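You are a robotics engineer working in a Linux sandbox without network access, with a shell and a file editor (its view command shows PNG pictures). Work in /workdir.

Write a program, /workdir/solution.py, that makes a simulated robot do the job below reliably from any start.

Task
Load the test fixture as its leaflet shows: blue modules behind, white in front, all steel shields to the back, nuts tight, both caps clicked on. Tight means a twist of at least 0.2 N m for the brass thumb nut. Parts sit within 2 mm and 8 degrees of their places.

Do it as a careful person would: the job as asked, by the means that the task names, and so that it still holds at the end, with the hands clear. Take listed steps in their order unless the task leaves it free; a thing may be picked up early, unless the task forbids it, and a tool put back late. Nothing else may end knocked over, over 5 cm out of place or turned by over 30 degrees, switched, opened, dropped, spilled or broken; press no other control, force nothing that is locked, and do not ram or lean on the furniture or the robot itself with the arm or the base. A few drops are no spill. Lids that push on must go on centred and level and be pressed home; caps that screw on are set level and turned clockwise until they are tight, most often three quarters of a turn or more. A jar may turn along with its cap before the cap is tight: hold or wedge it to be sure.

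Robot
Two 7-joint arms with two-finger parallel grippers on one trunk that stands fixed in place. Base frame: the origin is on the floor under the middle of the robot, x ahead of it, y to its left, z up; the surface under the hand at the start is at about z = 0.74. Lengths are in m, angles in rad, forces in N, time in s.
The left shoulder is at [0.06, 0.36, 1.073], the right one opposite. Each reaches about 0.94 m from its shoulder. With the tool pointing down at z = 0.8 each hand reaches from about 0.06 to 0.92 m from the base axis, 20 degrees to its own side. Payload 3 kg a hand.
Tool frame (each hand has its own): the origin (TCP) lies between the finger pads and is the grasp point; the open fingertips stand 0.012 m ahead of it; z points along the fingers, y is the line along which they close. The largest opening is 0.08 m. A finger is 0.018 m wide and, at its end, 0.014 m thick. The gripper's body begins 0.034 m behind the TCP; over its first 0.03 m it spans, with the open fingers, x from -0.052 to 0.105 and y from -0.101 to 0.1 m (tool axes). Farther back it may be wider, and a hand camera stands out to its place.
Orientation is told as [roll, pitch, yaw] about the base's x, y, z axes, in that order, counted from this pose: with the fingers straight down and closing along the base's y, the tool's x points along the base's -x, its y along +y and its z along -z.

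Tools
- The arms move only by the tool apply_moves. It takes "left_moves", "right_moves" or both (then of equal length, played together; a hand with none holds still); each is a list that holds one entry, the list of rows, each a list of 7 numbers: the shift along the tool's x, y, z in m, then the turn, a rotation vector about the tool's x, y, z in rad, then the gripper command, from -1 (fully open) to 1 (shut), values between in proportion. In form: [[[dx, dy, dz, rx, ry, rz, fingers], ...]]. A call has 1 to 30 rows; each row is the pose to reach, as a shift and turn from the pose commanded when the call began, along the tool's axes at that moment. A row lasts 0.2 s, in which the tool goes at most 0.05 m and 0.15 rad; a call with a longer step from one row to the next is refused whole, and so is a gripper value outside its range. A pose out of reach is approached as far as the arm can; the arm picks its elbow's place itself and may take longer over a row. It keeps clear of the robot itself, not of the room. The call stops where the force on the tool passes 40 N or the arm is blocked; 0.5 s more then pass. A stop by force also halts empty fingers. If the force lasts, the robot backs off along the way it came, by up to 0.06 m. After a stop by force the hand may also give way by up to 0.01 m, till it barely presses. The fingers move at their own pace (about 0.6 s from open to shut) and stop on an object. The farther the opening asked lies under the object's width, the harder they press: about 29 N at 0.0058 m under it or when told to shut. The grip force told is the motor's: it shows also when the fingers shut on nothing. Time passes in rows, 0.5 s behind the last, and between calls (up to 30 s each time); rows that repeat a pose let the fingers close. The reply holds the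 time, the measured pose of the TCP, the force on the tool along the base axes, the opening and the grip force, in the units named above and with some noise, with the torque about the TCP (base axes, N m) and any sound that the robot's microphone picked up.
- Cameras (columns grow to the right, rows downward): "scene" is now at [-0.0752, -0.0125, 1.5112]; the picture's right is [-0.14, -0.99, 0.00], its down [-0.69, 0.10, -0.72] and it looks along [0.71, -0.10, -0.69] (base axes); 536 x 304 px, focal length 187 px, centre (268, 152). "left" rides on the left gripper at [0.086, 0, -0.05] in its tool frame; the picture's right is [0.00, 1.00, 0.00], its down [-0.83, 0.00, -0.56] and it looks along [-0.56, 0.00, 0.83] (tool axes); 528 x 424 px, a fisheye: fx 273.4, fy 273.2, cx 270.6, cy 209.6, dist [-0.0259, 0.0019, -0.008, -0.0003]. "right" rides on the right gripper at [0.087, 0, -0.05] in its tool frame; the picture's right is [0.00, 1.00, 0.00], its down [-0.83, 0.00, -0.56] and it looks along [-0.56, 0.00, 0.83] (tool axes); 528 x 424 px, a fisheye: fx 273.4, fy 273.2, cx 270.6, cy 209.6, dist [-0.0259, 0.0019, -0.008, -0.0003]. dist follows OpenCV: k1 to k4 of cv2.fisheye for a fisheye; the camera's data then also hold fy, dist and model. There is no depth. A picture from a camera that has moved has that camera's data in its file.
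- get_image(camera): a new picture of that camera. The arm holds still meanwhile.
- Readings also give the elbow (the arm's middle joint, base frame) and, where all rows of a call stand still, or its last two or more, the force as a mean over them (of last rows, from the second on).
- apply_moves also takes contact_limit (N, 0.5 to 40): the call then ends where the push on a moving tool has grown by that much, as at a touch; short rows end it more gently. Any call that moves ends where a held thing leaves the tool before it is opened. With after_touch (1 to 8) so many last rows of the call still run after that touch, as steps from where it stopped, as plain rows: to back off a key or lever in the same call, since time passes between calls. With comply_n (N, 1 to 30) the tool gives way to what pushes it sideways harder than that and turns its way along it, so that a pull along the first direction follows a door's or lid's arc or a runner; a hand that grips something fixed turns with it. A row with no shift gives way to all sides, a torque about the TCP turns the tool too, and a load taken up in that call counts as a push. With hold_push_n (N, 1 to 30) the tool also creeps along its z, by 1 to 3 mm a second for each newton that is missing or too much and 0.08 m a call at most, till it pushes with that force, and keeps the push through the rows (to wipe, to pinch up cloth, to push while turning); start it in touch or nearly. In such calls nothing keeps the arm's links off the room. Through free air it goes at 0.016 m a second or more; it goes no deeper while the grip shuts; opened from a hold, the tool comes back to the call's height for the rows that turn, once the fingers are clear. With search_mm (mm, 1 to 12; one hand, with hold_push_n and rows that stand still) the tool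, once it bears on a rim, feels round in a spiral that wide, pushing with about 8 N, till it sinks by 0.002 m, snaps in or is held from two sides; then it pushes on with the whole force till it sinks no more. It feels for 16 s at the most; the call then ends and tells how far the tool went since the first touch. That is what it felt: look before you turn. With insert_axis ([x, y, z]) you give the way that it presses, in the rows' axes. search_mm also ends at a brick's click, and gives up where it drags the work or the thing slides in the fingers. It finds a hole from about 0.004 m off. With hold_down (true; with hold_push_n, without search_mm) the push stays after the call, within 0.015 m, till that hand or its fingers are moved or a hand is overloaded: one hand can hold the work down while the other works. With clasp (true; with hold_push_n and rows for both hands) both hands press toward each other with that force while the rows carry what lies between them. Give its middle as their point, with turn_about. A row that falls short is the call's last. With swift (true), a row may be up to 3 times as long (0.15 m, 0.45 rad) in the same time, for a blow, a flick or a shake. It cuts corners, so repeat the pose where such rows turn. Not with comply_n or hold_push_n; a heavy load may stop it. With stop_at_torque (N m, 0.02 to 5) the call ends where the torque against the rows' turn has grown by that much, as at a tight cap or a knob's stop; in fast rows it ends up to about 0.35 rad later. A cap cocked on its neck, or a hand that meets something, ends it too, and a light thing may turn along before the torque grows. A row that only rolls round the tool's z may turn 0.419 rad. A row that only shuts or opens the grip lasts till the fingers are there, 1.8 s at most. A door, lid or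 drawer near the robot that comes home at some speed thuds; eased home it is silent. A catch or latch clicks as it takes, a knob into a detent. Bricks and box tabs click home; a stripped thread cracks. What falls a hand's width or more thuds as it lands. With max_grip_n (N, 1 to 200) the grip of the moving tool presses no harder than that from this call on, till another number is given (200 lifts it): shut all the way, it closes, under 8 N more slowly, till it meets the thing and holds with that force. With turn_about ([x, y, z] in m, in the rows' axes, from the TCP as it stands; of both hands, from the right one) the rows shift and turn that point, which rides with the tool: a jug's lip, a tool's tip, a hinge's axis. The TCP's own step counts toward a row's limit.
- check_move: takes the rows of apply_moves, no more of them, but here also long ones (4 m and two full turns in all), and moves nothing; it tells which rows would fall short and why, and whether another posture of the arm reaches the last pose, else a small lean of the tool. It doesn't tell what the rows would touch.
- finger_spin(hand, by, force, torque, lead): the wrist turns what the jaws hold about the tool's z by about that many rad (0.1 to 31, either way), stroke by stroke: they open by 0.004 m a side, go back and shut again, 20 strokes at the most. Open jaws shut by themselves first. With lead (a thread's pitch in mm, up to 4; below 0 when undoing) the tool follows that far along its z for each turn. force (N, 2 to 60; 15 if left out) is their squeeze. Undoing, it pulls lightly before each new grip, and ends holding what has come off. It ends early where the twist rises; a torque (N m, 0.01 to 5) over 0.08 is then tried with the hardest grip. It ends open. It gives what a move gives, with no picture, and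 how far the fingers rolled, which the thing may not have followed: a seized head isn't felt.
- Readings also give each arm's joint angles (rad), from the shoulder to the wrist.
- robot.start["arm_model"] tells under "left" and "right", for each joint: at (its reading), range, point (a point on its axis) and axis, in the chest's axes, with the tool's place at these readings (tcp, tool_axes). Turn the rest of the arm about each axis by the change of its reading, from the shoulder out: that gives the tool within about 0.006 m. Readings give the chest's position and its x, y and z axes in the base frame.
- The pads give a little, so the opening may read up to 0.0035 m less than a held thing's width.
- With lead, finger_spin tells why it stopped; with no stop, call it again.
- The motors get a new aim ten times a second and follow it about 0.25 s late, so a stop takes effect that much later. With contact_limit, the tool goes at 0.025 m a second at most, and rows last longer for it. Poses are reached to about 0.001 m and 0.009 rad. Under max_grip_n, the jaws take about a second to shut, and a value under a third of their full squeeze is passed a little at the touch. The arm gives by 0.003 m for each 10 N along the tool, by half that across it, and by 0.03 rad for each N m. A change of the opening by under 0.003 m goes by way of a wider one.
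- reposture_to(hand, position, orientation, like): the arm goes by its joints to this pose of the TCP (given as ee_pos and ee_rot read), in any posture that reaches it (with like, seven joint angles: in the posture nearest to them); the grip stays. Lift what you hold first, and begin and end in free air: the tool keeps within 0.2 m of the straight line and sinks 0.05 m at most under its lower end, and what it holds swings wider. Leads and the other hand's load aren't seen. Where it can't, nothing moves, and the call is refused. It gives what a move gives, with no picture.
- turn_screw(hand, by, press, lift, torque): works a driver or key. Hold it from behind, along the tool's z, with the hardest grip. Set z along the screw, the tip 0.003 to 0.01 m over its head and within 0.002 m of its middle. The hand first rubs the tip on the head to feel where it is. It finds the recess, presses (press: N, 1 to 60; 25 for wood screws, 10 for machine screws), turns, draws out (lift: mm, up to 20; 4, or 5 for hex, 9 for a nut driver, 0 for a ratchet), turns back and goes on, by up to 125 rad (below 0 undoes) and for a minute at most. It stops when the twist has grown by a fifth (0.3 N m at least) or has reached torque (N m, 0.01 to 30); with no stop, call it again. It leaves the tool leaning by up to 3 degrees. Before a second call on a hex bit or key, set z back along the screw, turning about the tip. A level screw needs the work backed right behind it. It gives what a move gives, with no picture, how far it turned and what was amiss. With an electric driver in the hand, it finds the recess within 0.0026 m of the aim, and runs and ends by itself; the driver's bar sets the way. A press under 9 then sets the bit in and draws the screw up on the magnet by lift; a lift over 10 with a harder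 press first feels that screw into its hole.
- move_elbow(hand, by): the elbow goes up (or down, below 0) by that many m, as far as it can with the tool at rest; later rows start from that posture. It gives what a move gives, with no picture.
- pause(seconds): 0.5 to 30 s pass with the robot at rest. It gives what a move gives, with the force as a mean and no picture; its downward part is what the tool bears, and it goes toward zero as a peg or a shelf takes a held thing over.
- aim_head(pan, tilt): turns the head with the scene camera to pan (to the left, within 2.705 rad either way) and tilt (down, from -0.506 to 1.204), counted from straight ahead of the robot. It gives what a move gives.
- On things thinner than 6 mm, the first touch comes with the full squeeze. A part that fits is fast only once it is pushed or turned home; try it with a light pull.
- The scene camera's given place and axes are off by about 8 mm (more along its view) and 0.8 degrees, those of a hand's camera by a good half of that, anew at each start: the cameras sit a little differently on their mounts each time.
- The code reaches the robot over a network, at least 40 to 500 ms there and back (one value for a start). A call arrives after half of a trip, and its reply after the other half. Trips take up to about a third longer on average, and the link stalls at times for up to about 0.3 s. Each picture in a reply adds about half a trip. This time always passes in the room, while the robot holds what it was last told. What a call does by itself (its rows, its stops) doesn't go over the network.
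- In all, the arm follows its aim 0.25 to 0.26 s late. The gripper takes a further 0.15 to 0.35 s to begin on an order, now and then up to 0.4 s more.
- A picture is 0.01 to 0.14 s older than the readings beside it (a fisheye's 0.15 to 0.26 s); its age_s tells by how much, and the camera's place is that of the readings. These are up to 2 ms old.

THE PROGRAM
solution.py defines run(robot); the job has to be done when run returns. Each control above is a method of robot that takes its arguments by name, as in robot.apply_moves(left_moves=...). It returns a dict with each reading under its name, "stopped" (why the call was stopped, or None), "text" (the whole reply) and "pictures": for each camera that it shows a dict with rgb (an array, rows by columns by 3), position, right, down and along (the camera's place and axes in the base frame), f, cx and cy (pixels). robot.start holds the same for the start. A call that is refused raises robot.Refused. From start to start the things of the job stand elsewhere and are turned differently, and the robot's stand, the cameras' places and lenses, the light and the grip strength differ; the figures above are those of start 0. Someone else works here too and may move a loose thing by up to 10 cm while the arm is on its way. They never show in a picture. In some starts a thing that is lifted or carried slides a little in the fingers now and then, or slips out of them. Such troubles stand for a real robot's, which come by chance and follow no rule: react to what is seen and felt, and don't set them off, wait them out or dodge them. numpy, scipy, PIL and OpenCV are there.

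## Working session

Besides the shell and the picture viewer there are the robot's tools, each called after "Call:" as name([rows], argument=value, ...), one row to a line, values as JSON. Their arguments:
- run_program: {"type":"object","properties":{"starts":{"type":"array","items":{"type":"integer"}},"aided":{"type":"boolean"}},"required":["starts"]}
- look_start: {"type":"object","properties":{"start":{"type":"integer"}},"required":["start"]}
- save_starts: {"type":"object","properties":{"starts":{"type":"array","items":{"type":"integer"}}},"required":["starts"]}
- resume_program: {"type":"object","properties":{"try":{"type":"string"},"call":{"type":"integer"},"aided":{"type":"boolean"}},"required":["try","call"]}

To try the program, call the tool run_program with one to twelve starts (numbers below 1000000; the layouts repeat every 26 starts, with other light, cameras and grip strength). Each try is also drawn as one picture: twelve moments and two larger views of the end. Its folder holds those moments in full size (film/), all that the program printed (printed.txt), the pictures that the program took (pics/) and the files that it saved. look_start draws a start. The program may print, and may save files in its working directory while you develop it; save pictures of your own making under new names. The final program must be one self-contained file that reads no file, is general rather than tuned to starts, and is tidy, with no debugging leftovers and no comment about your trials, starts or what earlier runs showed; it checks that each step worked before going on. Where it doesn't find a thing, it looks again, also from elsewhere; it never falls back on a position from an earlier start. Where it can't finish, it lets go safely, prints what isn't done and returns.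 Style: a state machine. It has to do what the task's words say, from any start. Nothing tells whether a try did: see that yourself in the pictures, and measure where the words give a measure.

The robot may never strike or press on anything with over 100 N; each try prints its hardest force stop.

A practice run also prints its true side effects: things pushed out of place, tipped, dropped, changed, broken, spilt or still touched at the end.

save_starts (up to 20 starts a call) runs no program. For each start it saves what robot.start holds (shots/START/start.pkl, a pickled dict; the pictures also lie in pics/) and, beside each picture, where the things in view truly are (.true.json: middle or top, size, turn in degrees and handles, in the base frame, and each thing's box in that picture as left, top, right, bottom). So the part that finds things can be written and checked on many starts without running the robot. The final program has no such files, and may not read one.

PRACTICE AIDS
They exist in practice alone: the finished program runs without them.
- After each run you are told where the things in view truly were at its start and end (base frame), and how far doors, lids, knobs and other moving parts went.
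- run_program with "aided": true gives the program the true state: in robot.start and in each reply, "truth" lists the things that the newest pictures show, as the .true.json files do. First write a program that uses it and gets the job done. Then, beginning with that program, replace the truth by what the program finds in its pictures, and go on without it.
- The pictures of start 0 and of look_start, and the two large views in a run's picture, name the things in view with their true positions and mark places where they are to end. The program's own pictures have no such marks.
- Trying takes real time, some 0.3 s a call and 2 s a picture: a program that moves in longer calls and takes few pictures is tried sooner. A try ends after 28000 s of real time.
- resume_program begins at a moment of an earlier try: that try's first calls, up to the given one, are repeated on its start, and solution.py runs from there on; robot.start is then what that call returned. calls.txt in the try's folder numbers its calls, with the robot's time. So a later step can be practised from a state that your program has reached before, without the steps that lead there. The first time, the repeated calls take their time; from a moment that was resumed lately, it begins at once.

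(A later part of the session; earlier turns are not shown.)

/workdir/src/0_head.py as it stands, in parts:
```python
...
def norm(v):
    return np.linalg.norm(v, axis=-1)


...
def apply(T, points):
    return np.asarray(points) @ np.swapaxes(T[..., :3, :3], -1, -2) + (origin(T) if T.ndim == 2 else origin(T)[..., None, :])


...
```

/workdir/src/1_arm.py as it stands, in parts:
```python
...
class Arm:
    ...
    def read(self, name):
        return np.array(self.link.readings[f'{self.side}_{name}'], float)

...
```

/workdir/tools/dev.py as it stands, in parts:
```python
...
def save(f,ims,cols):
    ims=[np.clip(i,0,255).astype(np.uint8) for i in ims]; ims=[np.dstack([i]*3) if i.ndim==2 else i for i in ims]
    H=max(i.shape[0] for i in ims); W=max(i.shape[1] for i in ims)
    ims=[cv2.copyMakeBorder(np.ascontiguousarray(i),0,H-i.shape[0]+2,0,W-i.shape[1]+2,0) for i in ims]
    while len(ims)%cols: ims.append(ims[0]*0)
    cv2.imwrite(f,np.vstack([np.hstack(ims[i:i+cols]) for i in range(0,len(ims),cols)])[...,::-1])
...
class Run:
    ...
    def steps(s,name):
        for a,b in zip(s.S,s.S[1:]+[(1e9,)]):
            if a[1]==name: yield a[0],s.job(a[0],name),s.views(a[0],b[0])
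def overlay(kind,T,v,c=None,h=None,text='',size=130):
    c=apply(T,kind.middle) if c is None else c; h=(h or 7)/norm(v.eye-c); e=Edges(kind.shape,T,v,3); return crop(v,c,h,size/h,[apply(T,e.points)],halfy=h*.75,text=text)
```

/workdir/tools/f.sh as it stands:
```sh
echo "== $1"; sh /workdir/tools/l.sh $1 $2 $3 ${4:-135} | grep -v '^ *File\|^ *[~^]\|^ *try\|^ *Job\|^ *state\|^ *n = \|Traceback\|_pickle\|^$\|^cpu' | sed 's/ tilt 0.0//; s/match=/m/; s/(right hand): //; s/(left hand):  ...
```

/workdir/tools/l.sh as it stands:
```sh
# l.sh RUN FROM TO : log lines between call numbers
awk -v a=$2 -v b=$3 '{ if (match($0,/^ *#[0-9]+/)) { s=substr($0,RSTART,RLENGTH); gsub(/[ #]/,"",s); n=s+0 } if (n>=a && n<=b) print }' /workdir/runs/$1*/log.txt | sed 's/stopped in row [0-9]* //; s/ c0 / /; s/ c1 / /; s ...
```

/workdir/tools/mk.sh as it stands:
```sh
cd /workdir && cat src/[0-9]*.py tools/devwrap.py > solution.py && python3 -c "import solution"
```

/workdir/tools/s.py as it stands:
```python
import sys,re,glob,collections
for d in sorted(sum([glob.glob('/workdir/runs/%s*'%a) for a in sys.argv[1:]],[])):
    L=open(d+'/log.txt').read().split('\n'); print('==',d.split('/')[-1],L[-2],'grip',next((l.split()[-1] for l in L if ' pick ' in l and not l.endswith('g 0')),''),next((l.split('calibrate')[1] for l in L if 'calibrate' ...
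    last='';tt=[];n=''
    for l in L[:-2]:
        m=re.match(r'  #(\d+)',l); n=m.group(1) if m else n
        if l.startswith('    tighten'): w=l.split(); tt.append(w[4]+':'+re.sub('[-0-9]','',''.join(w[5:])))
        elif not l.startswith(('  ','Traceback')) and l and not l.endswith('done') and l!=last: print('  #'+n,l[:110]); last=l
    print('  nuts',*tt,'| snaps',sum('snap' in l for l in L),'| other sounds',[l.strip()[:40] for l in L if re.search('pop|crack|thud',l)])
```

View /workdir/view/a.png

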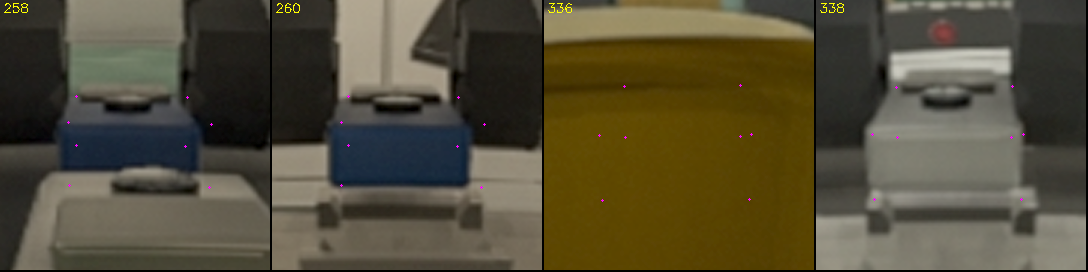

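```bash
cd /workdir && for r in 030_start16 030_start6 032_start44 032_start47; do grep -B2 -A2 "nest bar: the part slipped" runs/$r/log.txt runs/$r/printed.txt -h 2>/dev/null | cut -c1-170 | grep -v -E "Traceback|File"; echo; done; sh tools/f.sh 033_start59 133 300 170; cat > /tmp/a.py <<'E'
exec(open('/workdir/tools/dev.py').read())
ims=[]
for d,n0 in (('52',121),('64',135),('59',170),('57',163),('62',203),('66',332)):
    r=Run('033_start'+d)
    n,j,V=[x for x in r.steps('inspect') if x[0]<n0][-1]
    kind=j.part.kind; T=[s for s in r.S if s[0]>n][0][2]; T=T['parts'][T['part']][1] if T['part'] is not None else j.part.pose; c=apply(T,kind.middle)
    for v in V: ims.append(overlay(kind,T,v,h=36 if kind.is_bar else 14,text=d,size=160))
    print(d,c,[ (t['name'],t['centre'],t['yaw'],t['tilt']) for t in V[-1].truth if norm(np.array(t['centre'])-c)<.03])
save('/workdir/view/a.png',ims,4)
E
python3 /tmp/a.py
```

```text
  #69-73 t177 c0 pick pixels_off=0.38 w 23.7 g 43
      #74 stopped in row 15 (right hand): the held thi  [0.4, 0.5, -0.6]
back nest bar: the part slipped out of the fingers
  #75-79 t188 c3 inspect match=0.32 at [848.6 -60.1 762.6] yaw 179.8 tilt 0.2
back nest bar: the part is not where it was

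  #92-96 t217 c0 pick pixels_off=0.18 w 23.7 g 23
      #97 stopped in row 13 (right hand): the held thi  [0.3, 2.3, 1.2]
front nest bar: the part slipped out of the fingers
  #98-102 t228 c4 inspect match=0.66 at [ 861.5 -321.9  752.2] yaw -0.6 tilt 3.0 TRUE[-2.5  2.9  3.8] y0 t3
front nest bar: the part lies elsewhere than it did

  #75-80 t193 c1 align at [848.3 -46.9 818.1] yaw -180.0 tilt 0.1
back nest bar: the left arm stopped: stopped in row 6 (right hand): the held thing left the tool; the commanded pose is now the measured one
back nest bar: the part slipped out of the fingers

  #93-97 t229 c0 pick pixels_off=0.81 w 23.7 g 26
      #98 stopped in row 9 (right hand): the held thin  [-1.7, 1.6, 0.7]
front nest bar: the part slipped out of the fingers

== 033_start59
 #133-133 plan right final head 1 z [-10. 0.] at [ 0. 122. 22.9] -> [776.7 -50.1] -180
 #133-137 pick pixels_off=0.67 w 23.5 g 31
DROP front nest bar [ 773.7 -171.1 845.8]
front nest bar: the part slipped out of the fingers
 #141-145 c3 inspect m0.46 at [801.6 -94.9 771.1] yaw 18.2 tilt 90.0 TRUE[ 0.4 -0.1 -0.1] y18 t90
front nest bar: the part lies elsewhere than it did
 #145-162 c11 survey NE! CO BL BL NU WH RE fur 2
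 #162-167 c4 inspect m0.45 at [801.6 -94.8 771.1] yaw 18.1 tilt 90.0 TRUE[ 0.4 -0.2 -0.1] y18 t90
 #167-167 plan right via head -252 z [75. 15.] at [-4.9 0. 8.3] -> [ 641. -183.3] -22
 #167-171 pick pixels_off=1.17 w 8.0 g 31
 #175-179 c3 inspect m0.47 at [ 663.8 -187. 757.1] yaw -9.3 tilt 90.0 TRUE[ 0.2 -1. -0.1] y-9 t90
front nest bar: the part lies elsewhere than it did
 #179-196 c12 survey NE! CO BL BL NU WH RE fur 2
 #196-200 c4 inspect m0.26 at [ 663.8 -187. 757.1] yaw -9.3 tilt 90.0 TRUE[ 0.2 -1. -0.1] y-9 t90
front nest bar: the part is not where it was
 #200-217 c15 survey CO BL BL NU WH RE NE! fur 2
 #217-221 c4 inspect m0.39 at [ 672.8 -188.2 758.5] yaw -7.3 tilt 60.0 TRUE[-8.8 0.2 -1.5] y-9 t90
 #221-221 plan right via head 81 z [57.1 14.1] at [-6.5 0.1 12. ] -> [ 646.2 -184.9] -13
 #221-223 pick pixels_off=4.60 w 42.0 g 0
front nest bar: the part seems to have been moved
 #223-227 c3 inspect m0.27 at [ 672.8 -188.2 758.5] yaw -7.3 tilt 60.0 TRUE[-8.8 0.2 -1.5] y-9 t90
front nest bar: the part is not where it was
 #227-244 c18 survey CO BL BL NU WH RE NE! fur 2
 #244-248 c3 inspect m0.15 at [ 663.5 -187.3 757.1] yaw -9.3 tilt 90.0 TRUE[ 0.5 -0.7 -0.1] y-9 t90
front nest bar: the part is not where it was
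 #248-265 c11 survey NE CO BL BL NU WH RE fur 2
 #265-269 c2 inspect m0.39 at [ 662. -660.7 748.4] yaw 90.1
 #269-269 plan right final head -270 z [-5. 0.] at [ 0. -122. 22.2] -> [776.7 -50.1] 0
 #269-272 pick pixels_off=2.73 w 35.9 g 0
front nest bar: the part seems to have been moved
 #272-276 c2 inspect m0.22 at [ 662. -660.7 748.4] yaw 90.1
front nest bar: the part is not where it was
 #276-293 c14 survey CO BL BL NU WH RE NE! fur 2
 #293-297 c3 inspect m0.16 at [ 663.7 -187. 757.1] yaw -9.3 tilt 90.0 TRUE[ 0.3 -1. -0.1] y-9 t90
front nest bar: the part is not where it was
 #297-314 c17 survey CO BL BL NU WH RE NE! fur 2
52 [ 0.8  -0.16  0.76] [('nest bar', [0.804, -0.165, 0.759], -95.0, 178)]
64 [ 0.8  -0.12  0.76] [('nest bar', [0.8, -0.125, 0.759], -91.0, 178)]
59 [ 0.8  -0.09  0.77] [('nest bar', [0.802, -0.095, 0.771], -72.0, 90)]
57 [0.68 0.12 0.74] [('blue sensor module', [0.677, 0.124, 0.744], -119.0, 0)]
62 [ 0.82 -0.05  0.76] [('blue sensor module', [0.817, -0.049, 0.758], 136.0, 0)]
66 [0.8  0.12 0.74] [('white sensor module', [0.803, 0.123, 0.744], 128.0, 0)]
```

View /workdir/view/a.png

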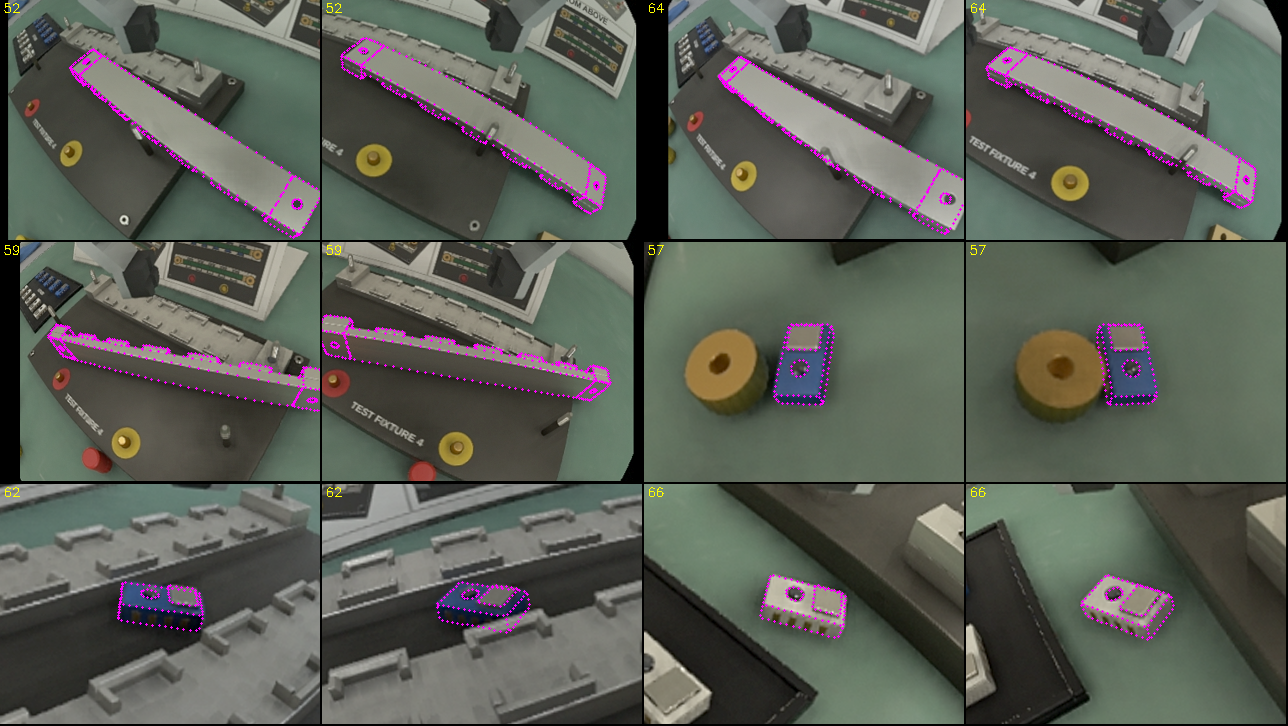

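```bash
cd /workdir && sh tools/mk.sh && grep -c "practice" solution.py; grep -n "AMPLE" solution.py; tail -2 solution.py; timeout 560 python3 tools/mock.py 2>&1 | tail -3; tail -3 /tmp/mock/log.txt | cut -c1-200; rm -rf runs/00* runs/01*
```

```text
0
1172:    AMPLE_GRIP = 29             # N
1182:        self.weak = self.arm.read('grip_force') < self.AMPLE_GRIP
    except Exception: print(_tb.format_exc())
    finally: print('cpu', round(_time.process_time()), 'calls', REC.n); _sys.stdout = out
  dump failed type object 'p' has no attribute 'dumps'
Not done: left red cap, right yellow cap.
cpu 68 calls 856
```

Call:
run_program(starts=[116,117,118,119,120,121,122,123,124,125,127,128])

```text
start 116: the program ran to its end; ended at 2492 s after 1057 calls; force stops 0; side effects: none; picture: runs/036_start116/film.png
truly, at the start (base frame, m): nest bar middle [0.906, -0.388, 0.749], turned -77.0 degrees; contact bar middle [0.739, -0.363, 0.746], turned -93.0 degrees; blue sensor module middle [0.864, 0.306, 0.748], turned -103.0 degrees; blue sensor module middle [0.855, 0.266, 0.748], turned -103.0 degrees; blue sensor module middle [0.846, 0.226, 0.748], turned -103.0 degrees; blue sensor module middle [0.837, 0.186, 0.748], turned -103.0 degrees; blue sensor module middle [0.828, 0.146, 0.748], turned -103.0 degrees; nest bar middle [0.806, -0.374, 0.749], turned -95.0 degrees; contact bar middle [0.646, -0.308, 0.746], turned -114.0 degrees; white sensor module middle [0.814, 0.318, 0.748], turned 77.0 degrees; white sensor module middle [0.805, 0.278, 0.748], turned 77.0 degrees; white sensor module middle [0.795, 0.238, 0.748], turned 77.0 degrees; white sensor module middle [0.786, 0.198, 0.748], turned 77.0 degrees; white sensor module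 middle [0.777, 0.158, 0.748], turned 77.0 degrees; brass thumb nut middle [0.589, 0.316, 0.747], turned -126.0 degrees; brass thumb nut middle [0.623, 0.155, 0.747], turned -115.0 degrees
truly, at the end (base frame, m): nest bar middle [0.777, -0.05, 0.763], turned 90.0 degrees; contact bar middle [0.776, -0.05, 0.777], turned -90.0 degrees; blue sensor module middle [0.848, 0.027, 0.766], turned -90.0 degrees; blue sensor module middle [0.848, -0.012, 0.766], turned -90.0 degrees; blue sensor module middle [0.848, -0.049, 0.766], turned -90.0 degrees; blue sensor module middle [0.848, -0.088, 0.766], turned -90.0 degrees; blue sensor module middle [0.848, -0.126, 0.766], turned -89.0 degrees; nest bar middle [0.848, -0.05, 0.763], turned -90.0 degrees; contact bar middle [0.849, -0.05, 0.777], turned -90.0 degrees; white sensor module middle [0.777, 0.027, 0.766], turned -90.0 degrees; white sensor module middle [0.777, -0.011, 0.766], turned -90.0 degrees; white sensor module middle [0.777, -0.049, 0.766], turned -90.0 degrees; white sensor module middle [0.776, -0.088, 0.766], turned -90.0 degrees; white sensor module middle [0.776, -0.125, 0.766], turned -90.0 degrees; brass thumb nut middle [0.777, 0.071, 0.789], turned 151.0 degrees; brass thumb nut middle [0.849, 0.071, 0.789], turned -150.0 degrees

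start 117: the program ran to its end; ended at 2487 s after 996 calls; force stops 0; side effects: none; picture: runs/036_start117/film.png
truly, at the start (base frame, m): nest bar middle [0.91, -0.284, 0.749], turned -88.0 degrees; contact bar middle [0.767, -0.412, 0.746], turned -90.0 degrees; blue sensor module middle [0.822, 0.343, 0.748], turned -89.0 degrees; blue sensor module middle [0.823, 0.302, 0.748], turned -89.0 degrees; blue sensor module middle [0.824, 0.261, 0.748], turned -89.0 degrees; blue sensor module middle [0.825, 0.22, 0.748], turned -89.0 degrees; blue sensor module middle [0.826, 0.179, 0.748], turned -89.0 degrees; nest bar middle [0.845, -0.376, 0.749], turned -87.0 degrees; contact bar middle [0.614, -0.343, 0.746], turned -105.0 degrees; white sensor module middle [0.77, 0.342, 0.748], turned 91.0 degrees; white sensor module middle [0.771, 0.301, 0.748], turned 91.0 degrees; white sensor module middle [0.772, 0.26, 0.748], turned 91.0 degrees; white sensor module middle [0.773, 0.219, 0.748], turned 91.0 degrees; white sensor module middle [0.774, 0.178, 0.748], turned 91.0 degrees; brass thumb nut middle [0.632, 0.327, 0.747], turned -66.0 degrees; brass thumb nut middle [0.611, 0.278, 0.747], turned -105.0 degrees
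truly, at the end (base frame, m): nest bar middle [0.848, -0.051, 0.763], turned -90.0 degrees; contact bar middle [0.777, -0.05, 0.777], turned -90.0 degrees; blue sensor module middle [0.848, 0.025, 0.766], turned -90.0 degrees; blue sensor module middle [0.848, -0.013, 0.766], turned -90.0 degrees; blue sensor module middle [0.848, -0.051, 0.766], turned -90.0 degrees; blue sensor module middle [0.848, -0.089, 0.766], turned -90.0 degrees; blue sensor module middle [0.848, -0.128, 0.766], turned -90.0 degrees; nest bar middle [0.777, -0.051, 0.763], turned -90.0 degrees; contact bar middle [0.848, -0.05, 0.777], turned -90.0 degrees; white sensor module middle [0.777, 0.025, 0.766], turned -90.0 degrees; white sensor module middle [0.778, -0.014, 0.766], turned -90.0 degrees; white sensor module middle [0.778, -0.051, 0.766], turned -91.0 degrees; white sensor module middle [0.777, -0.09, 0.766], turned -90.0 degrees; white sensor module middle [0.778, -0.127, 0.766], turned -90.0 degrees; brass thumb nut middle [0.777, 0.071, 0.789], turned -115.0 degrees; brass thumb nut middle [0.777, -0.173, 0.789], turned -142.0 degrees

start 118: the program ran to its end; ended at 2676 s after 1141 calls; force stops 0; side effects: none; picture: runs/036_start118/film.png
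truly, at the start (base frame, m): nest bar middle [0.924, -0.393, 0.749], turned -73.0 degrees; contact bar middle [0.737, -0.36, 0.746], turned -86.0 degrees; blue sensor module middle [0.827, 0.35, 0.748], turned -81.0 degrees; blue sensor module middle [0.833, 0.309, 0.748], turned -81.0 degrees; blue sensor module middle [0.839, 0.269, 0.748], turned -81.0 degrees; blue sensor module middle [0.846, 0.228, 0.748], turned -81.0 degrees; blue sensor module middle [0.852, 0.187, 0.748], turned -81.0 degrees; nest bar middle [0.813, -0.385, 0.749], turned -95.0 degrees; contact bar middle [0.624, -0.363, 0.746], turned -75.0 degrees; white sensor module middle [0.775, 0.341, 0.748], turned 99.0 degrees; white sensor module middle [0.782, 0.301, 0.748], turned 99.0 degrees; white sensor module middle [0.788, 0.26, 0.748], turned 99.0 degrees; white sensor module middle [0.794, 0.22, 0.748], turned 99.0 degrees; white sensor module middle [0.801, 0.179, 0.748], turned 99.0 degrees; brass thumb nut middle [0.653, 0.209, 0.747], turned -112.0 degrees; brass thumb nut middle [0.664, 0.3, 0.747], turned -104.0 degrees
truly, at the end (base frame, m): nest bar middle [0.778, -0.05, 0.763], turned 90.0 degrees; contact bar middle [0.848, -0.05, 0.777], turned -90.0 degrees; blue sensor module middle [0.848, 0.025, 0.766], turned -90.0 degrees; blue sensor module middle [0.848, -0.014, 0.766], turned -90.0 degrees; blue sensor module middle [0.848, -0.051, 0.766], turned -90.0 degrees; blue sensor module middle [0.848, -0.09, 0.766], turned -90.0 degrees; blue sensor module middle [0.848, -0.127, 0.766], turned -90.0 degrees; nest bar middle [0.848, -0.051, 0.763], turned -90.0 degrees; contact bar middle [0.777, -0.051, 0.777], turned -90.0 degrees; white sensor module middle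 [0.778, 0.026, 0.766], turned -89.0 degrees; white sensor module middle [0.778, -0.012, 0.766], turned -90.0 degrees; white sensor module middle [0.777, -0.05, 0.766], turned -90.0 degrees; white sensor module middle [0.777, -0.089, 0.766], turned -90.0 degrees; white sensor module middle [0.778, -0.127, 0.766], turned -90.0 degrees; brass thumb nut middle [0.777, -0.173, 0.789], turned -161.0 degrees; brass thumb nut middle [0.849, 0.071, 0.789], turned -97.0 degrees

start 119: the program ran to its end; ended at 2542 s after 1007 calls; force stops 0; side effects: none; picture: runs/036_start119/film.png
truly, at the start (base frame, m): nest bar middle [0.917, -0.367, 0.749], turned -107.0 degrees; contact bar middle [0.621, -0.332, 0.746], turned -78.0 degrees; blue sensor module middle [0.851, 0.325, 0.748], turned -100.0 degrees; blue sensor module middle [0.844, 0.284, 0.748], turned -100.0 degrees; blue sensor module middle [0.837, 0.244, 0.748], turned -100.0 degrees; blue sensor module middle [0.83, 0.204, 0.748], turned -100.0 degrees; blue sensor module middle [0.823, 0.163, 0.748], turned -100.0 degrees; nest bar middle [0.802, -0.39, 0.749], turned -86.0 degrees; contact bar middle [0.715, -0.345, 0.746], turned -99.0 degrees; white sensor module middle [0.799, 0.334, 0.748], turned 80.0 degrees; white sensor module middle [0.793, 0.293, 0.748], turned 80.0 degrees; white sensor module middle [0.786, 0.253, 0.748], turned 80.0 degrees; white sensor module middle [0.779, 0.212, 0.748], turned 80.0 degrees; white sensor module middle [0.772, 0.172, 0.748], turned 80.0 degrees; brass thumb nut middle [0.651, 0.26, 0.747], turned -87.0 degrees; brass thumb nut middle [0.639, 0.192, 0.747], turned -83.0 degrees
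truly, at the end (base frame, m): nest bar middle [0.778, -0.05, 0.763], turned -90.0 degrees; contact bar middle [0.777, -0.051, 0.777], turned -90.0 degrees; blue sensor module middle [0.85, 0.024, 0.766], turned -90.0 degrees; blue sensor module middle [0.85, -0.014, 0.766], turned -90.0 degrees; blue sensor module middle [0.85, -0.051, 0.766], turned -90.0 degrees; blue sensor module middle [0.849, -0.089, 0.766], turned -90.0 degrees; blue sensor module middle [0.849, -0.127, 0.766], turned -90.0 degrees; nest bar middle [0.849, -0.051, 0.763], turned -90.0 degrees; contact bar middle [0.85, -0.051, 0.777], turned -90.0 degrees; white sensor module middle [0.778, 0.026, 0.766], turned -90.0 degrees; white sensor module middle [0.778, -0.011, 0.766], turned -90.0 degrees; white sensor module middle [0.777, -0.05, 0.766], turned -90.0 degrees; white sensor module middle [0.778, -0.088, 0.766], turned -90.0 degrees; white sensor module middle [0.778, -0.126, 0.766], turned -90.0 degrees; brass thumb nut middle [0.777, 0.071, 0.789], turned -121.0 degrees; brass thumb nut middle [0.777, -0.173, 0.789], turned -116.0 degrees

start 120: the program ran to its end; ended at 2431 s after 1035 calls; force stops 0; side effects: none; picture: runs/036_start120/film.png
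truly, at the start (base frame, m): nest bar middle [0.944, -0.362, 0.749], turned -87.0 degrees; contact bar middle [0.744, -0.365, 0.746], turned -80.0 degrees; blue sensor module middle [0.821, 0.336, 0.748], turned -72.0 degrees; blue sensor module middle [0.834, 0.297, 0.748], turned -72.0 degrees; blue sensor module middle [0.846, 0.258, 0.748], turned -72.0 degrees; blue sensor module middle [0.859, 0.219, 0.748], turned -72.0 degrees; blue sensor module middle [0.872, 0.18, 0.748], turned -72.0 degrees; nest bar middle [0.844, -0.373, 0.749], turned -101.0 degrees; contact bar middle [0.611, -0.28, 0.746], turned -84.0 degrees; white sensor module middle [0.772, 0.32, 0.748], turned 108.0 degrees; white sensor module middle [0.784, 0.281, 0.748], turned 108.0 degrees; white sensor module middle [0.797, 0.242, 0.748], turned 108.0 degrees; white sensor module middle [0.81, 0.203, 0.748], turned 108.0 degrees; white sensor module middle [0.822, 0.164, 0.748], turned 108.0 degrees; brass thumb nut middle [0.615, 0.227, 0.747], turned -55.0 degrees; brass thumb nut middle [0.701, 0.313, 0.747], turned -84.0 degrees
truly, at the end (base frame, m): nest bar middle [0.849, -0.051, 0.763], turned 90.0 degrees; contact bar middle [0.778, -0.05, 0.777], turned -90.0 degrees; blue sensor module middle [0.85, 0.024, 0.766], turned -90.0 degrees; blue sensor module middle [0.85, -0.014, 0.766], turned -90.0 degrees; blue sensor module middle [0.849, -0.051, 0.766], turned -90.0 degrees; blue sensor module middle [0.849, -0.089, 0.766], turned -90.0 degrees; blue sensor module middle [0.849, -0.128, 0.766], turned -90.0 degrees; nest bar middle [0.778, -0.05, 0.763], turned -90.0 degrees; contact bar middle [0.848, -0.05, 0.777], turned -90.0 degrees; white sensor module middle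 [0.778, 0.026, 0.766], turned -90.0 degrees; white sensor module middle [0.778, -0.012, 0.766], turned -91.0 degrees; white sensor module middle [0.778, -0.05, 0.766], turned -90.0 degrees; white sensor module middle [0.778, -0.089, 0.766], turned -90.0 degrees; white sensor module middle [0.778, -0.126, 0.766], turned -90.0 degrees; brass thumb nut middle [0.777, -0.173, 0.789], turned -89.0 degrees; brass thumb nut middle [0.777, 0.071, 0.789], turned -136.0 degrees

start 121: the program ran to its end; ended at 2368 s after 994 calls; force stops 0; side effects: none; picture: runs/036_start121/film.png
truly, at the start (base frame, m): nest bar middle [0.897, -0.41, 0.749], turned -89.0 degrees; contact bar middle [0.748, -0.348, 0.746], turned -94.0 degrees; blue sensor module middle [0.829, 0.305, 0.748], turned -82.0 degrees; blue sensor module middle [0.835, 0.265, 0.748], turned -82.0 degrees; blue sensor module middle [0.84, 0.224, 0.748], turned -82.0 degrees; blue sensor module middle [0.846, 0.183, 0.748], turned -82.0 degrees; blue sensor module middle [0.851, 0.143, 0.748], turned -82.0 degrees; nest bar middle [0.828, -0.384, 0.749], turned -87.0 degrees; contact bar middle [0.669, -0.359, 0.746], turned -97.0 degrees; white sensor module middle [0.778, 0.298, 0.748], turned 98.0 degrees; white sensor module middle [0.783, 0.258, 0.748], turned 98.0 degrees; white sensor module middle [0.789, 0.217, 0.748], turned 98.0 degrees; white sensor module middle [0.794, 0.176, 0.748], turned 98.0 degrees; white sensor module middle [0.8, 0.136, 0.748], turned 98.0 degrees; brass thumb nut middle [0.608, 0.251, 0.747], turned -118.0 degrees; brass thumb nut middle [0.7, 0.278, 0.747], turned -117.0 degrees
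truly, at the end (base frame, m): nest bar middle [0.777, -0.05, 0.763], turned 90.0 degrees; contact bar middle [0.848, -0.05, 0.777], turned -90.0 degrees; blue sensor module middle [0.85, 0.025, 0.766], turned -90.0 degrees; blue sensor module middle [0.85, -0.012, 0.766], turned -90.0 degrees; blue sensor module middle [0.85, -0.05, 0.766], turned -90.0 degrees; blue sensor module middle [0.85, -0.089, 0.766], turned -90.0 degrees; blue sensor module middle [0.85, -0.126, 0.766], turned -90.0 degrees; nest bar middle [0.85, -0.05, 0.763], turned -90.0 degrees; contact bar middle [0.777, -0.051, 0.777], turned -90.0 degrees; white sensor module middle [0.777, 0.027, 0.766], turned -90.0 degrees; white sensor module middle [0.777, -0.011, 0.766], turned -90.0 degrees; white sensor module middle [0.776, -0.05, 0.766], turned -90.0 degrees; white sensor module middle [0.777, -0.088, 0.766], turned -90.0 degrees; white sensor module middle [0.778, -0.126, 0.766], turned -90.0 degrees; brass thumb nut middle [0.777, -0.173, 0.789], turned -157.0 degrees; brass thumb nut middle [0.777, 0.071, 0.789], turned -163.0 degrees

start 122: the program ran to its end; ended at 2328 s after 1017 calls; force stops 0; side effects: none; picture: runs/036_start122/film.png
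truly, at the start (base frame, m): nest bar middle [0.927, -0.4, 0.749], turned -85.0 degrees; contact bar middle [0.739, -0.335, 0.746], turned -89.0 degrees; blue sensor module middle [0.846, 0.328, 0.748], turned -98.0 degrees; blue sensor module middle [0.84, 0.287, 0.748], turned -98.0 degrees; blue sensor module middle [0.835, 0.247, 0.748], turned -98.0 degrees; blue sensor module middle [0.829, 0.206, 0.748], turned -98.0 degrees; blue sensor module middle [0.824, 0.166, 0.748], turned -98.0 degrees; nest bar middle [0.819, -0.391, 0.749], turned -88.0 degrees; contact bar middle [0.658, -0.4, 0.746], turned -84.0 degrees; white sensor module middle [0.794, 0.335, 0.748], turned 82.0 degrees; white sensor module middle [0.789, 0.294, 0.748], turned 82.0 degrees; white sensor module middle [0.783, 0.254, 0.748], turned 82.0 degrees; white sensor module middle [0.778, 0.213, 0.748], turned 82.0 degrees; white sensor module middle [0.772, 0.173, 0.748], turned 82.0 degrees; brass thumb nut middle [0.614, 0.323, 0.747], turned -92.0 degrees; brass thumb nut middle [0.632, 0.142, 0.747], turned -63.0 degrees
truly, at the end (base frame, m): nest bar middle [0.778, -0.05, 0.763], turned 90.0 degrees; contact bar middle [0.848, -0.051, 0.777], turned -90.0 degrees; blue sensor module middle [0.848, 0.025, 0.766], turned -90.0 degrees; blue sensor module middle [0.848, -0.013, 0.766], turned -90.0 degrees; blue sensor module middle [0.848, -0.051, 0.766], turned -90.0 degrees; blue sensor module middle [0.849, -0.089, 0.766], turned -90.0 degrees; blue sensor module middle [0.848, -0.127, 0.766], turned -90.0 degrees; nest bar middle [0.848, -0.051, 0.763], turned -90.0 degrees; contact bar middle [0.777, -0.051, 0.777], turned -90.0 degrees; white sensor module middle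 [0.777, 0.026, 0.766], turned -90.0 degrees; white sensor module middle [0.778, -0.013, 0.766], turned -90.0 degrees; white sensor module middle [0.777, -0.051, 0.766], turned -90.0 degrees; white sensor module middle [0.778, -0.088, 0.766], turned -90.0 degrees; white sensor module middle [0.777, -0.126, 0.766], turned -90.0 degrees; brass thumb nut middle [0.777, 0.071, 0.789], turned -144.0 degrees; brass thumb nut middle [0.849, 0.071, 0.789], turned -67.0 degrees

start 123: the program ran to its end; ended at 2659 s after 1191 calls; force stops 0; side effects: none; picture: runs/036_start123/film.png
truly, at the start (base frame, m): nest bar middle [0.893, -0.372, 0.749], turned -91.0 degrees; contact bar middle [0.753, -0.338, 0.746], turned -90.0 degrees; blue sensor module middle [0.824, 0.315, 0.748], turned -77.0 degrees; blue sensor module middle [0.833, 0.275, 0.748], turned -77.0 degrees; blue sensor module middle [0.842, 0.235, 0.748], turned -77.0 degrees; blue sensor module middle [0.851, 0.195, 0.748], turned -77.0 degrees; blue sensor module middle [0.86, 0.155, 0.748], turned -77.0 degrees; nest bar middle [0.818, -0.404, 0.749], turned -98.0 degrees; contact bar middle [0.64, -0.38, 0.746], turned -86.0 degrees; white sensor module middle [0.773, 0.304, 0.748], turned 103.0 degrees; white sensor module middle [0.782, 0.264, 0.748], turned 103.0 degrees; white sensor module middle [0.791, 0.224, 0.748], turned 103.0 degrees; white sensor module middle [0.8, 0.184, 0.748], turned 103.0 degrees; white sensor module middle [0.809, 0.144, 0.748], turned 103.0 degrees; brass thumb nut middle [0.605, 0.319, 0.747], turned -122.0 degrees; brass thumb nut middle [0.687, 0.275, 0.747], turned -85.0 degrees
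truly, at the end (base frame, m): nest bar middle [0.848, -0.051, 0.763], turned -90.0 degrees; contact bar middle [0.848, -0.051, 0.777], turned -90.0 degrees; blue sensor module middle [0.848, 0.025, 0.766], turned -90.0 degrees; blue sensor module middle [0.848, -0.013, 0.766], turned -89.0 degrees; blue sensor module middle [0.848, -0.051, 0.766], turned -90.0 degrees; blue sensor module middle [0.849, -0.089, 0.766], turned -90.0 degrees; blue sensor module middle [0.848, -0.127, 0.766], turned -90.0 degrees; nest bar middle [0.778, -0.051, 0.763], turned -90.0 degrees; contact bar middle [0.778, -0.05, 0.777], turned -90.0 degrees; white sensor module middle [0.778, 0.025, 0.766], turned -90.0 degrees; white sensor module middle [0.778, -0.013, 0.766], turned -90.0 degrees; white sensor module middle [0.778, -0.051, 0.766], turned -90.0 degrees; white sensor module middle [0.778, -0.089, 0.766], turned -90.0 degrees; white sensor module middle [0.777, -0.127, 0.766], turned -90.0 degrees; brass thumb nut middle [0.777, -0.172, 0.789], turned -123.0 degrees; brass thumb nut middle [0.849, 0.072, 0.789], turned -166.0 degrees

start 124: the program ran to its end; ended at 807 s after 260 calls; force stops 0; side effects: none; picture: runs/036_start124/film.png
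truly, at the start (base frame, m): nest bar middle [0.876, -0.385, 0.749], turned -88.0 degrees; contact bar middle [0.736, -0.355, 0.746], turned -86.0 degrees; blue sensor module middle [0.823, 0.351, 0.748], turned -86.0 degrees; blue sensor module middle [0.826, 0.311, 0.748], turned -86.0 degrees; blue sensor module middle [0.829, 0.27, 0.748], turned -86.0 degrees; blue sensor module middle [0.832, 0.229, 0.748], turned -86.0 degrees; blue sensor module middle [0.835, 0.188, 0.748], turned -86.0 degrees; nest bar middle [0.787, -0.396, 0.749], turned -91.0 degrees; contact bar middle [0.645, -0.28, 0.746], turned -88.0 degrees; white sensor module middle [0.772, 0.348, 0.748], turned 94.0 degrees; white sensor module middle [0.775, 0.307, 0.748], turned 94.0 degrees; white sensor module middle [0.777, 0.266, 0.748], turned 94.0 degrees; white sensor module middle [0.78, 0.225, 0.748], turned 94.0 degrees; white sensor module middle [0.783, 0.184, 0.748], turned 94.0 degrees; brass thumb nut middle [0.639, 0.282, 0.747], turned -117.0 degrees; brass thumb nut middle [0.607, 0.178, 0.747], turned -81.0 degrees
truly, at the end (base frame, m): nest bar middle [0.78, -0.05, 0.791], turned -88.0 degrees; contact bar middle [0.736, -0.355, 0.746], turned -86.0 degrees; blue sensor module middle [0.835, 0.188, 0.748], turned -86.0 degrees; nest bar middle [0.848, -0.05, 0.763], turned -90.0 degrees; contact bar middle [0.645, -0.28, 0.746], turned -88.0 degrees; brass thumb nut middle [0.639, 0.282, 0.747], turned -117.0 degrees; brass thumb nut middle [0.607, 0.178, 0.747], turned -81.0 degrees; brass thumb nut middle [0.652, 0.113, 0.747], turned -77.0 degrees; red coding cap middle [0.611, 0.002, 0.752], turned -58.0 degrees; yellow coding cap middle [0.704, -0.118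, 0.752], turned -82.0 degrees; blue t-shirt middle [0.655, 0.754, 0.755], its own corners (two of the hem, then the upper outer ends) [[0.94, 0.835, 0.742], [0.948, 0.794, 0.755], [0.603, 0.929, 0.752], [0.598, 0.928, 0.741]], the middle of its top edge [0.499, 0.774, 0.752], 31% lying open; flat module tray middle [0.803, 0.268, 0.743], turned -86.0 degrees

start 125: the program ran to its end; ended at 2370 s after 1041 calls; force stops 0; side effects: none; picture: runs/036_start125/film.png
truly, at the start (base frame, m): nest bar middle [0.892, -0.371, 0.749], turned -90.0 degrees; contact bar middle [0.727, -0.37, 0.746], turned -89.0 degrees; blue sensor module middle [0.832, 0.38, 0.748], turned -86.0 degrees; blue sensor module middle [0.835, 0.339, 0.748], turned -86.0 degrees; blue sensor module middle [0.838, 0.298, 0.748], turned -86.0 degrees; blue sensor module middle [0.841, 0.257, 0.748], turned -86.0 degrees; blue sensor module middle [0.843, 0.216, 0.748], turned -86.0 degrees; nest bar middle [0.814, -0.344, 0.749], turned -84.0 degrees; contact bar middle [0.578, -0.324, 0.746], turned -88.0 degrees; white sensor module middle [0.78, 0.376, 0.748], turned 94.0 degrees; white sensor module middle [0.783, 0.335, 0.748], turned 94.0 degrees; white sensor module middle [0.786, 0.294, 0.748], turned 94.0 degrees; white sensor module middle [0.789, 0.253, 0.748], turned 94.0 degrees; white sensor module middle [0.792, 0.212, 0.748], turned 94.0 degrees; brass thumb nut middle [0.66, 0.302, 0.747], turned -102.0 degrees; brass thumb nut middle [0.659, 0.214, 0.747], turned -82.0 degrees
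truly, at the end (base frame, m): nest bar middle [0.778, -0.05, 0.763], turned -90.0 degrees; contact bar middle [0.778, -0.05, 0.777], turned -90.0 degrees; blue sensor module middle [0.849, 0.027, 0.766], turned -90.0 degrees; blue sensor module middle [0.849, -0.011, 0.766], turned -90.0 degrees; blue sensor module middle [0.849, -0.05, 0.766], turned -90.0 degrees; blue sensor module middle [0.849, -0.087, 0.766], turned -90.0 degrees; blue sensor module middle [0.849, -0.125, 0.766], turned -90.0 degrees; nest bar middle [0.849, -0.05, 0.763], turned -90.0 degrees; contact bar middle [0.848, -0.05, 0.777], turned -90.0 degrees; white sensor module middle [0.778, 0.027, 0.766], turned -90.0 degrees; white sensor module middle [0.778, -0.012, 0.766], turned -90.0 degrees; white sensor module middle [0.778, -0.05, 0.766], turned -90.0 degrees; white sensor module middle [0.778, -0.088, 0.766], turned -91.0 degrees; white sensor module middle [0.778, -0.126, 0.766], turned -90.0 degrees; brass thumb nut middle [0.777, 0.072, 0.789], turned -157.0 degrees; brass thumb nut middle [0.777, -0.172, 0.789], turned -106.0 degrees

start 127: the program ran to its end; ended at 2563 s after 1076 calls; force stops 5, the hardest at 40 N; side effects: none; picture: runs/036_start127/film.png
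truly, at the start (base frame, m): nest bar middle [0.885, -0.34, 0.749], turned -97.0 degrees; contact bar middle [0.722, -0.395, 0.746], turned -92.0 degrees; blue sensor module middle [0.821, 0.371, 0.748], turned -87.0 degrees; blue sensor module middle [0.824, 0.33, 0.748], turned -87.0 degrees; blue sensor module middle [0.826, 0.289, 0.748], turned -87.0 degrees; blue sensor module middle [0.828, 0.248, 0.748], turned -87.0 degrees; blue sensor module middle [0.83, 0.208, 0.748], turned -87.0 degrees; nest bar middle [0.8, -0.359, 0.749], turned -85.0 degrees; contact bar middle [0.611, -0.238, 0.746], turned -91.0 degrees; white sensor module middle [0.769, 0.369, 0.748], turned 93.0 degrees; white sensor module middle [0.772, 0.328, 0.748], turned 93.0 degrees; white sensor module middle [0.774, 0.287, 0.748], turned 93.0 degrees; white sensor module middle [0.776, 0.246, 0.748], turned 93.0 degrees; white sensor module middle [0.778, 0.205, 0.748], turned 93.0 degrees; brass thumb nut middle [0.652, 0.251, 0.747], turned -83.0 degrees; brass thumb nut middle [0.629, 0.175, 0.747], turned -88.0 degrees
truly, at the end (base frame, m): nest bar middle [0.778, -0.05, 0.763], turned -90.0 degrees; contact bar middle [0.777, -0.051, 0.777], turned -90.0 degrees; blue sensor module middle [0.848, 0.025, 0.766], turned -90.0 degrees; blue sensor module middle [0.848, -0.013, 0.766], turned -90.0 degrees; blue sensor module middle [0.849, -0.051, 0.766], turned -90.0 degrees; blue sensor module middle [0.849, -0.089, 0.766], turned -90.0 degrees; blue sensor module middle [0.848, -0.126, 0.766], turned -90.0 degrees; nest bar middle [0.848, -0.051, 0.763], turned -90.0 degrees; contact bar middle [0.848, -0.05, 0.777], turned -90.0 degrees; white sensor module middle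 [0.778, 0.027, 0.766], turned -90.0 degrees; white sensor module middle [0.778, -0.011, 0.766], turned -90.0 degrees; white sensor module middle [0.778, -0.05, 0.766], turned -90.0 degrees; white sensor module middle [0.777, -0.088, 0.766], turned -90.0 degrees; white sensor module middle [0.777, -0.126, 0.766], turned -90.0 degrees; brass thumb nut middle [0.777, 0.071, 0.789], turned -120.0 degrees; brass thumb nut middle [0.777, -0.173, 0.789], turned -144.0 degrees

start 128: the program ran to its end; ended at 1038 s after 476 calls; force stops 0; side effects: none; picture: runs/036_start128/film.png
truly, at the start (base frame, m): nest bar middle [0.91, -0.403, 0.749], turned -77.0 degrees; contact bar middle [0.735, -0.362, 0.746], turned -99.0 degrees; blue sensor module middle [0.825, 0.345, 0.748], turned -83.0 degrees; blue sensor module middle [0.83, 0.304, 0.748], turned -83.0 degrees; blue sensor module middle [0.835, 0.263, 0.748], turned -83.0 degrees; blue sensor module middle [0.84, 0.223, 0.748], turned -83.0 degrees; blue sensor module middle [0.845, 0.182, 0.748], turned -83.0 degrees; nest bar middle [0.816, -0.401, 0.749], turned -86.0 degrees; contact bar middle [0.652, -0.359, 0.746], turned -80.0 degrees; white sensor module middle [0.773, 0.338, 0.748], turned 97.0 degrees; white sensor module middle [0.778, 0.298, 0.748], turned 97.0 degrees; white sensor module middle [0.784, 0.257, 0.748], turned 97.0 degrees; white sensor module middle [0.789, 0.216, 0.748], turned 97.0 degrees; white sensor module middle [0.794, 0.176, 0.748], turned 97.0 degrees; brass thumb nut middle [0.598, 0.329, 0.747], turned -73.0 degrees; brass thumb nut middle [0.604, 0.276, 0.747], turned -91.0 degrees
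truly, at the end (base frame, m): nest bar middle [0.778, -0.05, 0.763], turned 90.0 degrees; contact bar middle [0.735, -0.362, 0.746], turned -99.0 degrees; blue sensor module middle [0.849, 0.027, 0.766], turned -90.0 degrees; blue sensor module middle [0.849, -0.011, 0.766], turned -90.0 degrees; blue sensor module middle [0.85, -0.049, 0.766], turned -90.0 degrees; blue sensor module middle [0.85, -0.087, 0.766], turned -90.0 degrees; blue sensor module middle [0.85, -0.125, 0.766], turned -90.0 degrees; nest bar middle [0.849, -0.05, 0.763], turned -90.0 degrees; contact bar middle [0.652, -0.359, 0.746], turned -80.0 degrees; white sensor module middle [0.778, 0.026, 0.766], turned -90.0 degrees; white sensor module middle [0.778, -0.011, 0.766], turned -90.0 degrees; white sensor module middle [0.778, -0.049, 0.766], turned -90.0 degrees; white sensor module middle [0.778, -0.087, 0.766], turned -90.0 degrees; white sensor module middle [0.778, -0.126, 0.766], turned -90.0 degrees; brass thumb nut middle [0.598, 0.329, 0.747], turned -73.0 degrees; brass thumb nut middle [0.604, 0.276, 0.747], turned -91.0 degrees
```

```bash
cd /workdir; python3 tools/s.py 036 | cut -c1-150 | awk '/^==/{n=0} {n++; if(n<=9 || /nuts|Not done|loaded/) print}'; sh tools/f.sh 036_start124 88 150 150;  sh tools/f.sh 036_start128 405 450 150
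```

```text
== 036_start116 cpu 154 calls 1057 grip 46  [732.3 -50.5 754. ] -0.6 picks 32 touch 14 retries 2
  #105 front nest bar: the part slipped out of the fingers
  #111 front nest bar: the part lies elsewhere than it did
  #893 front left thumb nut: the part slipped out of the fingers
  #900 front left thumb nut: the part lies elsewhere than it did
  #1051 The fixture is loaded.
  nuts 6.5:r!w!W!W! 6.6:r!w!WW 6.4:r!wwr!w!W!W! 6.4:r!w!W!W! | snaps 2 | other sounds []
== 036_start117 cpu 132 calls 996 grip 31  [733.2 -51.2 753.7] -2.1 picks 27 touch 25 retries 6
  #273 no. 1 white module: the part seems to have been moved
  #275 no. 1 white module: the part lies elsewhere than it did
  #990 The fixture is loaded.
  nuts 6.5:r!wwr!w!W!W 6.3:r!w!WW 6.5:r!w!W!W 6.6:r!w!WW | snaps 2 | other sounds []
== 036_start118 cpu 134 calls 1141 grip 23  [733.3 -51.  753.7] -1.3 picks 28 touch 23 retries 5
  #384 no. 4 white module: the part lies elsewhere than it did
  #1135 The fixture is loaded.
  nuts 8.5:r!wwr!wwr!wwr!wwr!wwr!w!WWWWWWWW 8.2:r!wwr!wwr!wwr!w!WWWWWWWW 8.3:r!w!WWWWWWWW 8.3:r!w!WWWWWWWW | snaps 2 | other sounds []
== 036_start119 cpu 110 calls 1007 grip 41  [733.1 -50.3 753.4] -1.2 picks 29 touch 8 retries 0
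  #1001 The fixture is loaded.
  nuts 2.7:r!wwr!ww!WW 1.9:r!wwr!ww!WW 0.7:r!w!WW 6.0:r!wwr!wwr!w!W!W! 6.4:r!w!W!W! 6.4:r!wwr!w!W!W! | snaps 2 | other sounds []
== 036_start120 cpu 133 calls 1035 grip 34  [733.6 -50.7 753.5] -1.1 picks 31 touch 9 retries 2
  #68 back nest bar: the part seems to have been moved
  #70 back nest bar: the part lies elsewhere than it did
  #1029 The fixture is loaded.
  nuts 6.2:r!wwr!wwr!wwr!ww!WW! 6.7:r!wwr!wwr!w!WW 6.6:r!w!WW 6.4:r!w!W!W! | snaps 2 | other sounds []
== 036_start121 cpu 115 calls 994 grip 32  [733.2 -50.  753.9] 0.0 picks 29 touch 6 retries 2
  #91 front nest bar: the part seems to have been moved
  #988 The fixture is loaded.
  nuts 6.5:r!wwr!wwr!w!W!W! 7.2:r!wwr!wwr!w!WW 6.5:r!w!W!W 6.4:r!w!W!W! | snaps 2 | other sounds []
== 036_start122 cpu 115 calls 1017 grip 35  [732.7 -51.  754.2] -1.4 picks 32 touch 9 retries 2
  #306 no. 1 white module: the part has slid in the fingers
  #1011 The fixture is loaded.
  nuts 6.4:r!w!W!W! 6.5:r!w!WW 6.5:r!w!W!W 6.5:r!w!W!W | snaps 2 | other sounds []
== 036_start123 cpu 133 calls 1191 grip 25  [733.4 -50.7 753.9] -1.2 picks 32 touch 15 retries 2
  #98 front nest bar: the part slipped out of the fingers
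  #317 no. 1 white module: the part slipped out of the fingers
  #325 no. 1 white module: the part lies elsewhere than it did
  #1185 The fixture is loaded.
  nuts 8.3:r!w!WWWWWWWW 11.1:r!wwr!wwwwr!wwr!w!WWWWWWWW 8.3:r!w!WWWWWWWW 8.3:r!w!WWWWWWWW | snaps 2 | other sounds []
== 036_start124 cpu 168 calls 260 grip 40  [733.4 -50.8 753.9] -1.4 picks 15 touch 3 retries 0
  #96 front nest bar: the part slipped out of the fingers
  #98 front nest bar: the part lies elsewhere than it did
  #120 front nest bar: the part is not where it was
  #145 front nest bar: the right arm stopped: it fell short
  #150 front nest bar: the part seems to have been moved
  #157 front nest bar: the part slipped out of the fingers
  #168 front nest bar: the part seems to have been moved
  #171 front nest bar: the part is not where it was
  #255 Not done: front nest bar, no. 1 blue module, no. 2 blue module, no. 3 blue module, no. 4 blue module, no. 5 bl
  nuts | snaps 0 | other sounds []
== 036_start125 cpu 128 calls 1041 grip 42  [733.6 -49.9 753.4] -0.1 picks 29 touch 13 retries 1
  #271 no. 1 white module: the part slipped out of the fingers
  #774 front right thumb nut: the part slipped out of the fingers
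  #782 front right thumb nut: the part is not where it was
  #1035 The fixture is loaded.
  nuts 6.6:r!wwr!wwr!wwr!ww!W!W 6.6:r!wwr!wwr!wwr!wwr!w!W!W! 6.4:r!wwr!w!W!W! 6.4:r!w!W!W! | snaps 2 | other sounds []
== 036_start127 cpu 107 calls 1076 grip 24  [733.4 -50.7 753.7] -1.3 picks 26 touch 17 retries 2
  #1070 The fixture is loaded.
  nuts 8.4:r!wwr!wwr!wwr!w!WWWWWWWW 8.1:r!wwr!wwr!w!WWWWWWWW 8.3:r!w!WWWWWWWW 8.3:r!w!WWWWWWWW | snaps 2 | other sounds []
== 036_start128 cpu 108 calls 476 grip 28  [732.9 -49.9 753.6] 0.6 picks 19 touch 2 retries 0
  #450 back contact bar: no hand can take the part where it lies
  #470 Not done: back contact bar, front contact bar, back right thumb nut, back left thumb nut, front right thumb nu
  nuts | snaps 0 | other sounds []
== 036_start124
 #91-91 plan right final head 2 z [20. 0.] at [ 0. -122. 23.9] -> [777.6 -50.9] -0
 #91-95 pick pixels_off=0.73 w 23.8 g 39
 #97 the held thi [-0.2, 0.1, -0.8]
 #96-97 align at [778.3 -51.9 823.4] yaw -0.1 tilt 0.1
front nest bar: the part slipped out of the fingers
 #98-103 c4 inspect m0.63 at [783.4 -50.4 789. ] yaw 2.7 tilt 5.5
front nest bar: the part lies elsewhere than it did
 #103-120 c14 survey NE! CO CO BL BL BL BL BL NU NU NU NU WH WH WH WH WH RE YE fur 2
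 #120-124 c4 inspect m0.24 at [783.4 -50.4 789. ] yaw 2.7 tilt 5.5
front nest bar: the part is not where it was
 #124-141 c23 survey CO CO BL BL BL BL BL NU NU NU NU WH WH WH WH WH RE YE NE! fur 2
 #141-145 c4 inspect m0.40 at [789.2 -58.8 779.3] yaw 8.3 tilt 9.1
 #145-145 plan right final head 8 z [5. 0.] at [ 0. -122. 22.2] -> [777.6 -50.9] -0
 #145-146 pick w 36.4 g 0
front nest bar: the right arm stopped: it fell short
 #146-150 c4 inspect m0.49 at [789.4 -48.6 779. ] yaw 5.6 tilt 7.2
 #150-150 plan left final head 6 z [10. 0.] at [ 0. 122. 22.9] -> [777.6 -50.9] -0
 #150-153 pick pixels_off=3.45 w 35.6 g 0
front nest bar: the part seems to have been moved
== 036_start128
 #408-414 check m0.63 beside=0.75 over=1.00 at [ 850.3 -124.6 765. ] yaw 0.9
no. 1 blue module done
 #414-418 check m0.63 beside=1.14 over=0.00 at [851. -86.8 765. ] yaw 0.2
no. 2 blue module done
 #418-422 check m0.63 beside=0.47 over=1.09 at [849.9 -48.7 765. ] yaw 0.3
no. 3 blue module done
 #422-426 check m0.69 beside=0.58 over=0.00 at [849.2 -10.6 765. ] yaw 0.5
no. 4 blue module done
 #426-430 check m0.68 beside=0.70 over=1.06 at [849.7 27.2 765. ] yaw -0.3
no. 5 blue module done
 #430-434 check m0.74 beside=0.30 over=0.00 at [ 778. -125.3 765. ] yaw -0.6
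no. 1 white module done
 #434-438 check m0.68 beside=0.44 over=1.27 at [778.2 -86.8 765. ] yaw 0.6
no. 2 white module done
 #438-442 check m0.68 beside=0.61 over=0.00 at [778.3 -48.7 765. ] yaw -0.1
no. 3 white module done
 #442-446 check m0.71 beside=0.83 over=1.55 at [778.9 -11.1 765. ] yaw -0.0
no. 4 white module done
 #446-450 check m0.72 beside=0.48 over=0.88 at [777.8 26.8 765. ] yaw 0.4
no. 5 white module done
 #450-454 inspect m0.82 at [ 735.4 -361.3 745. ] yaw 171.0
back contact bar: no hand can take the part where it lies
```

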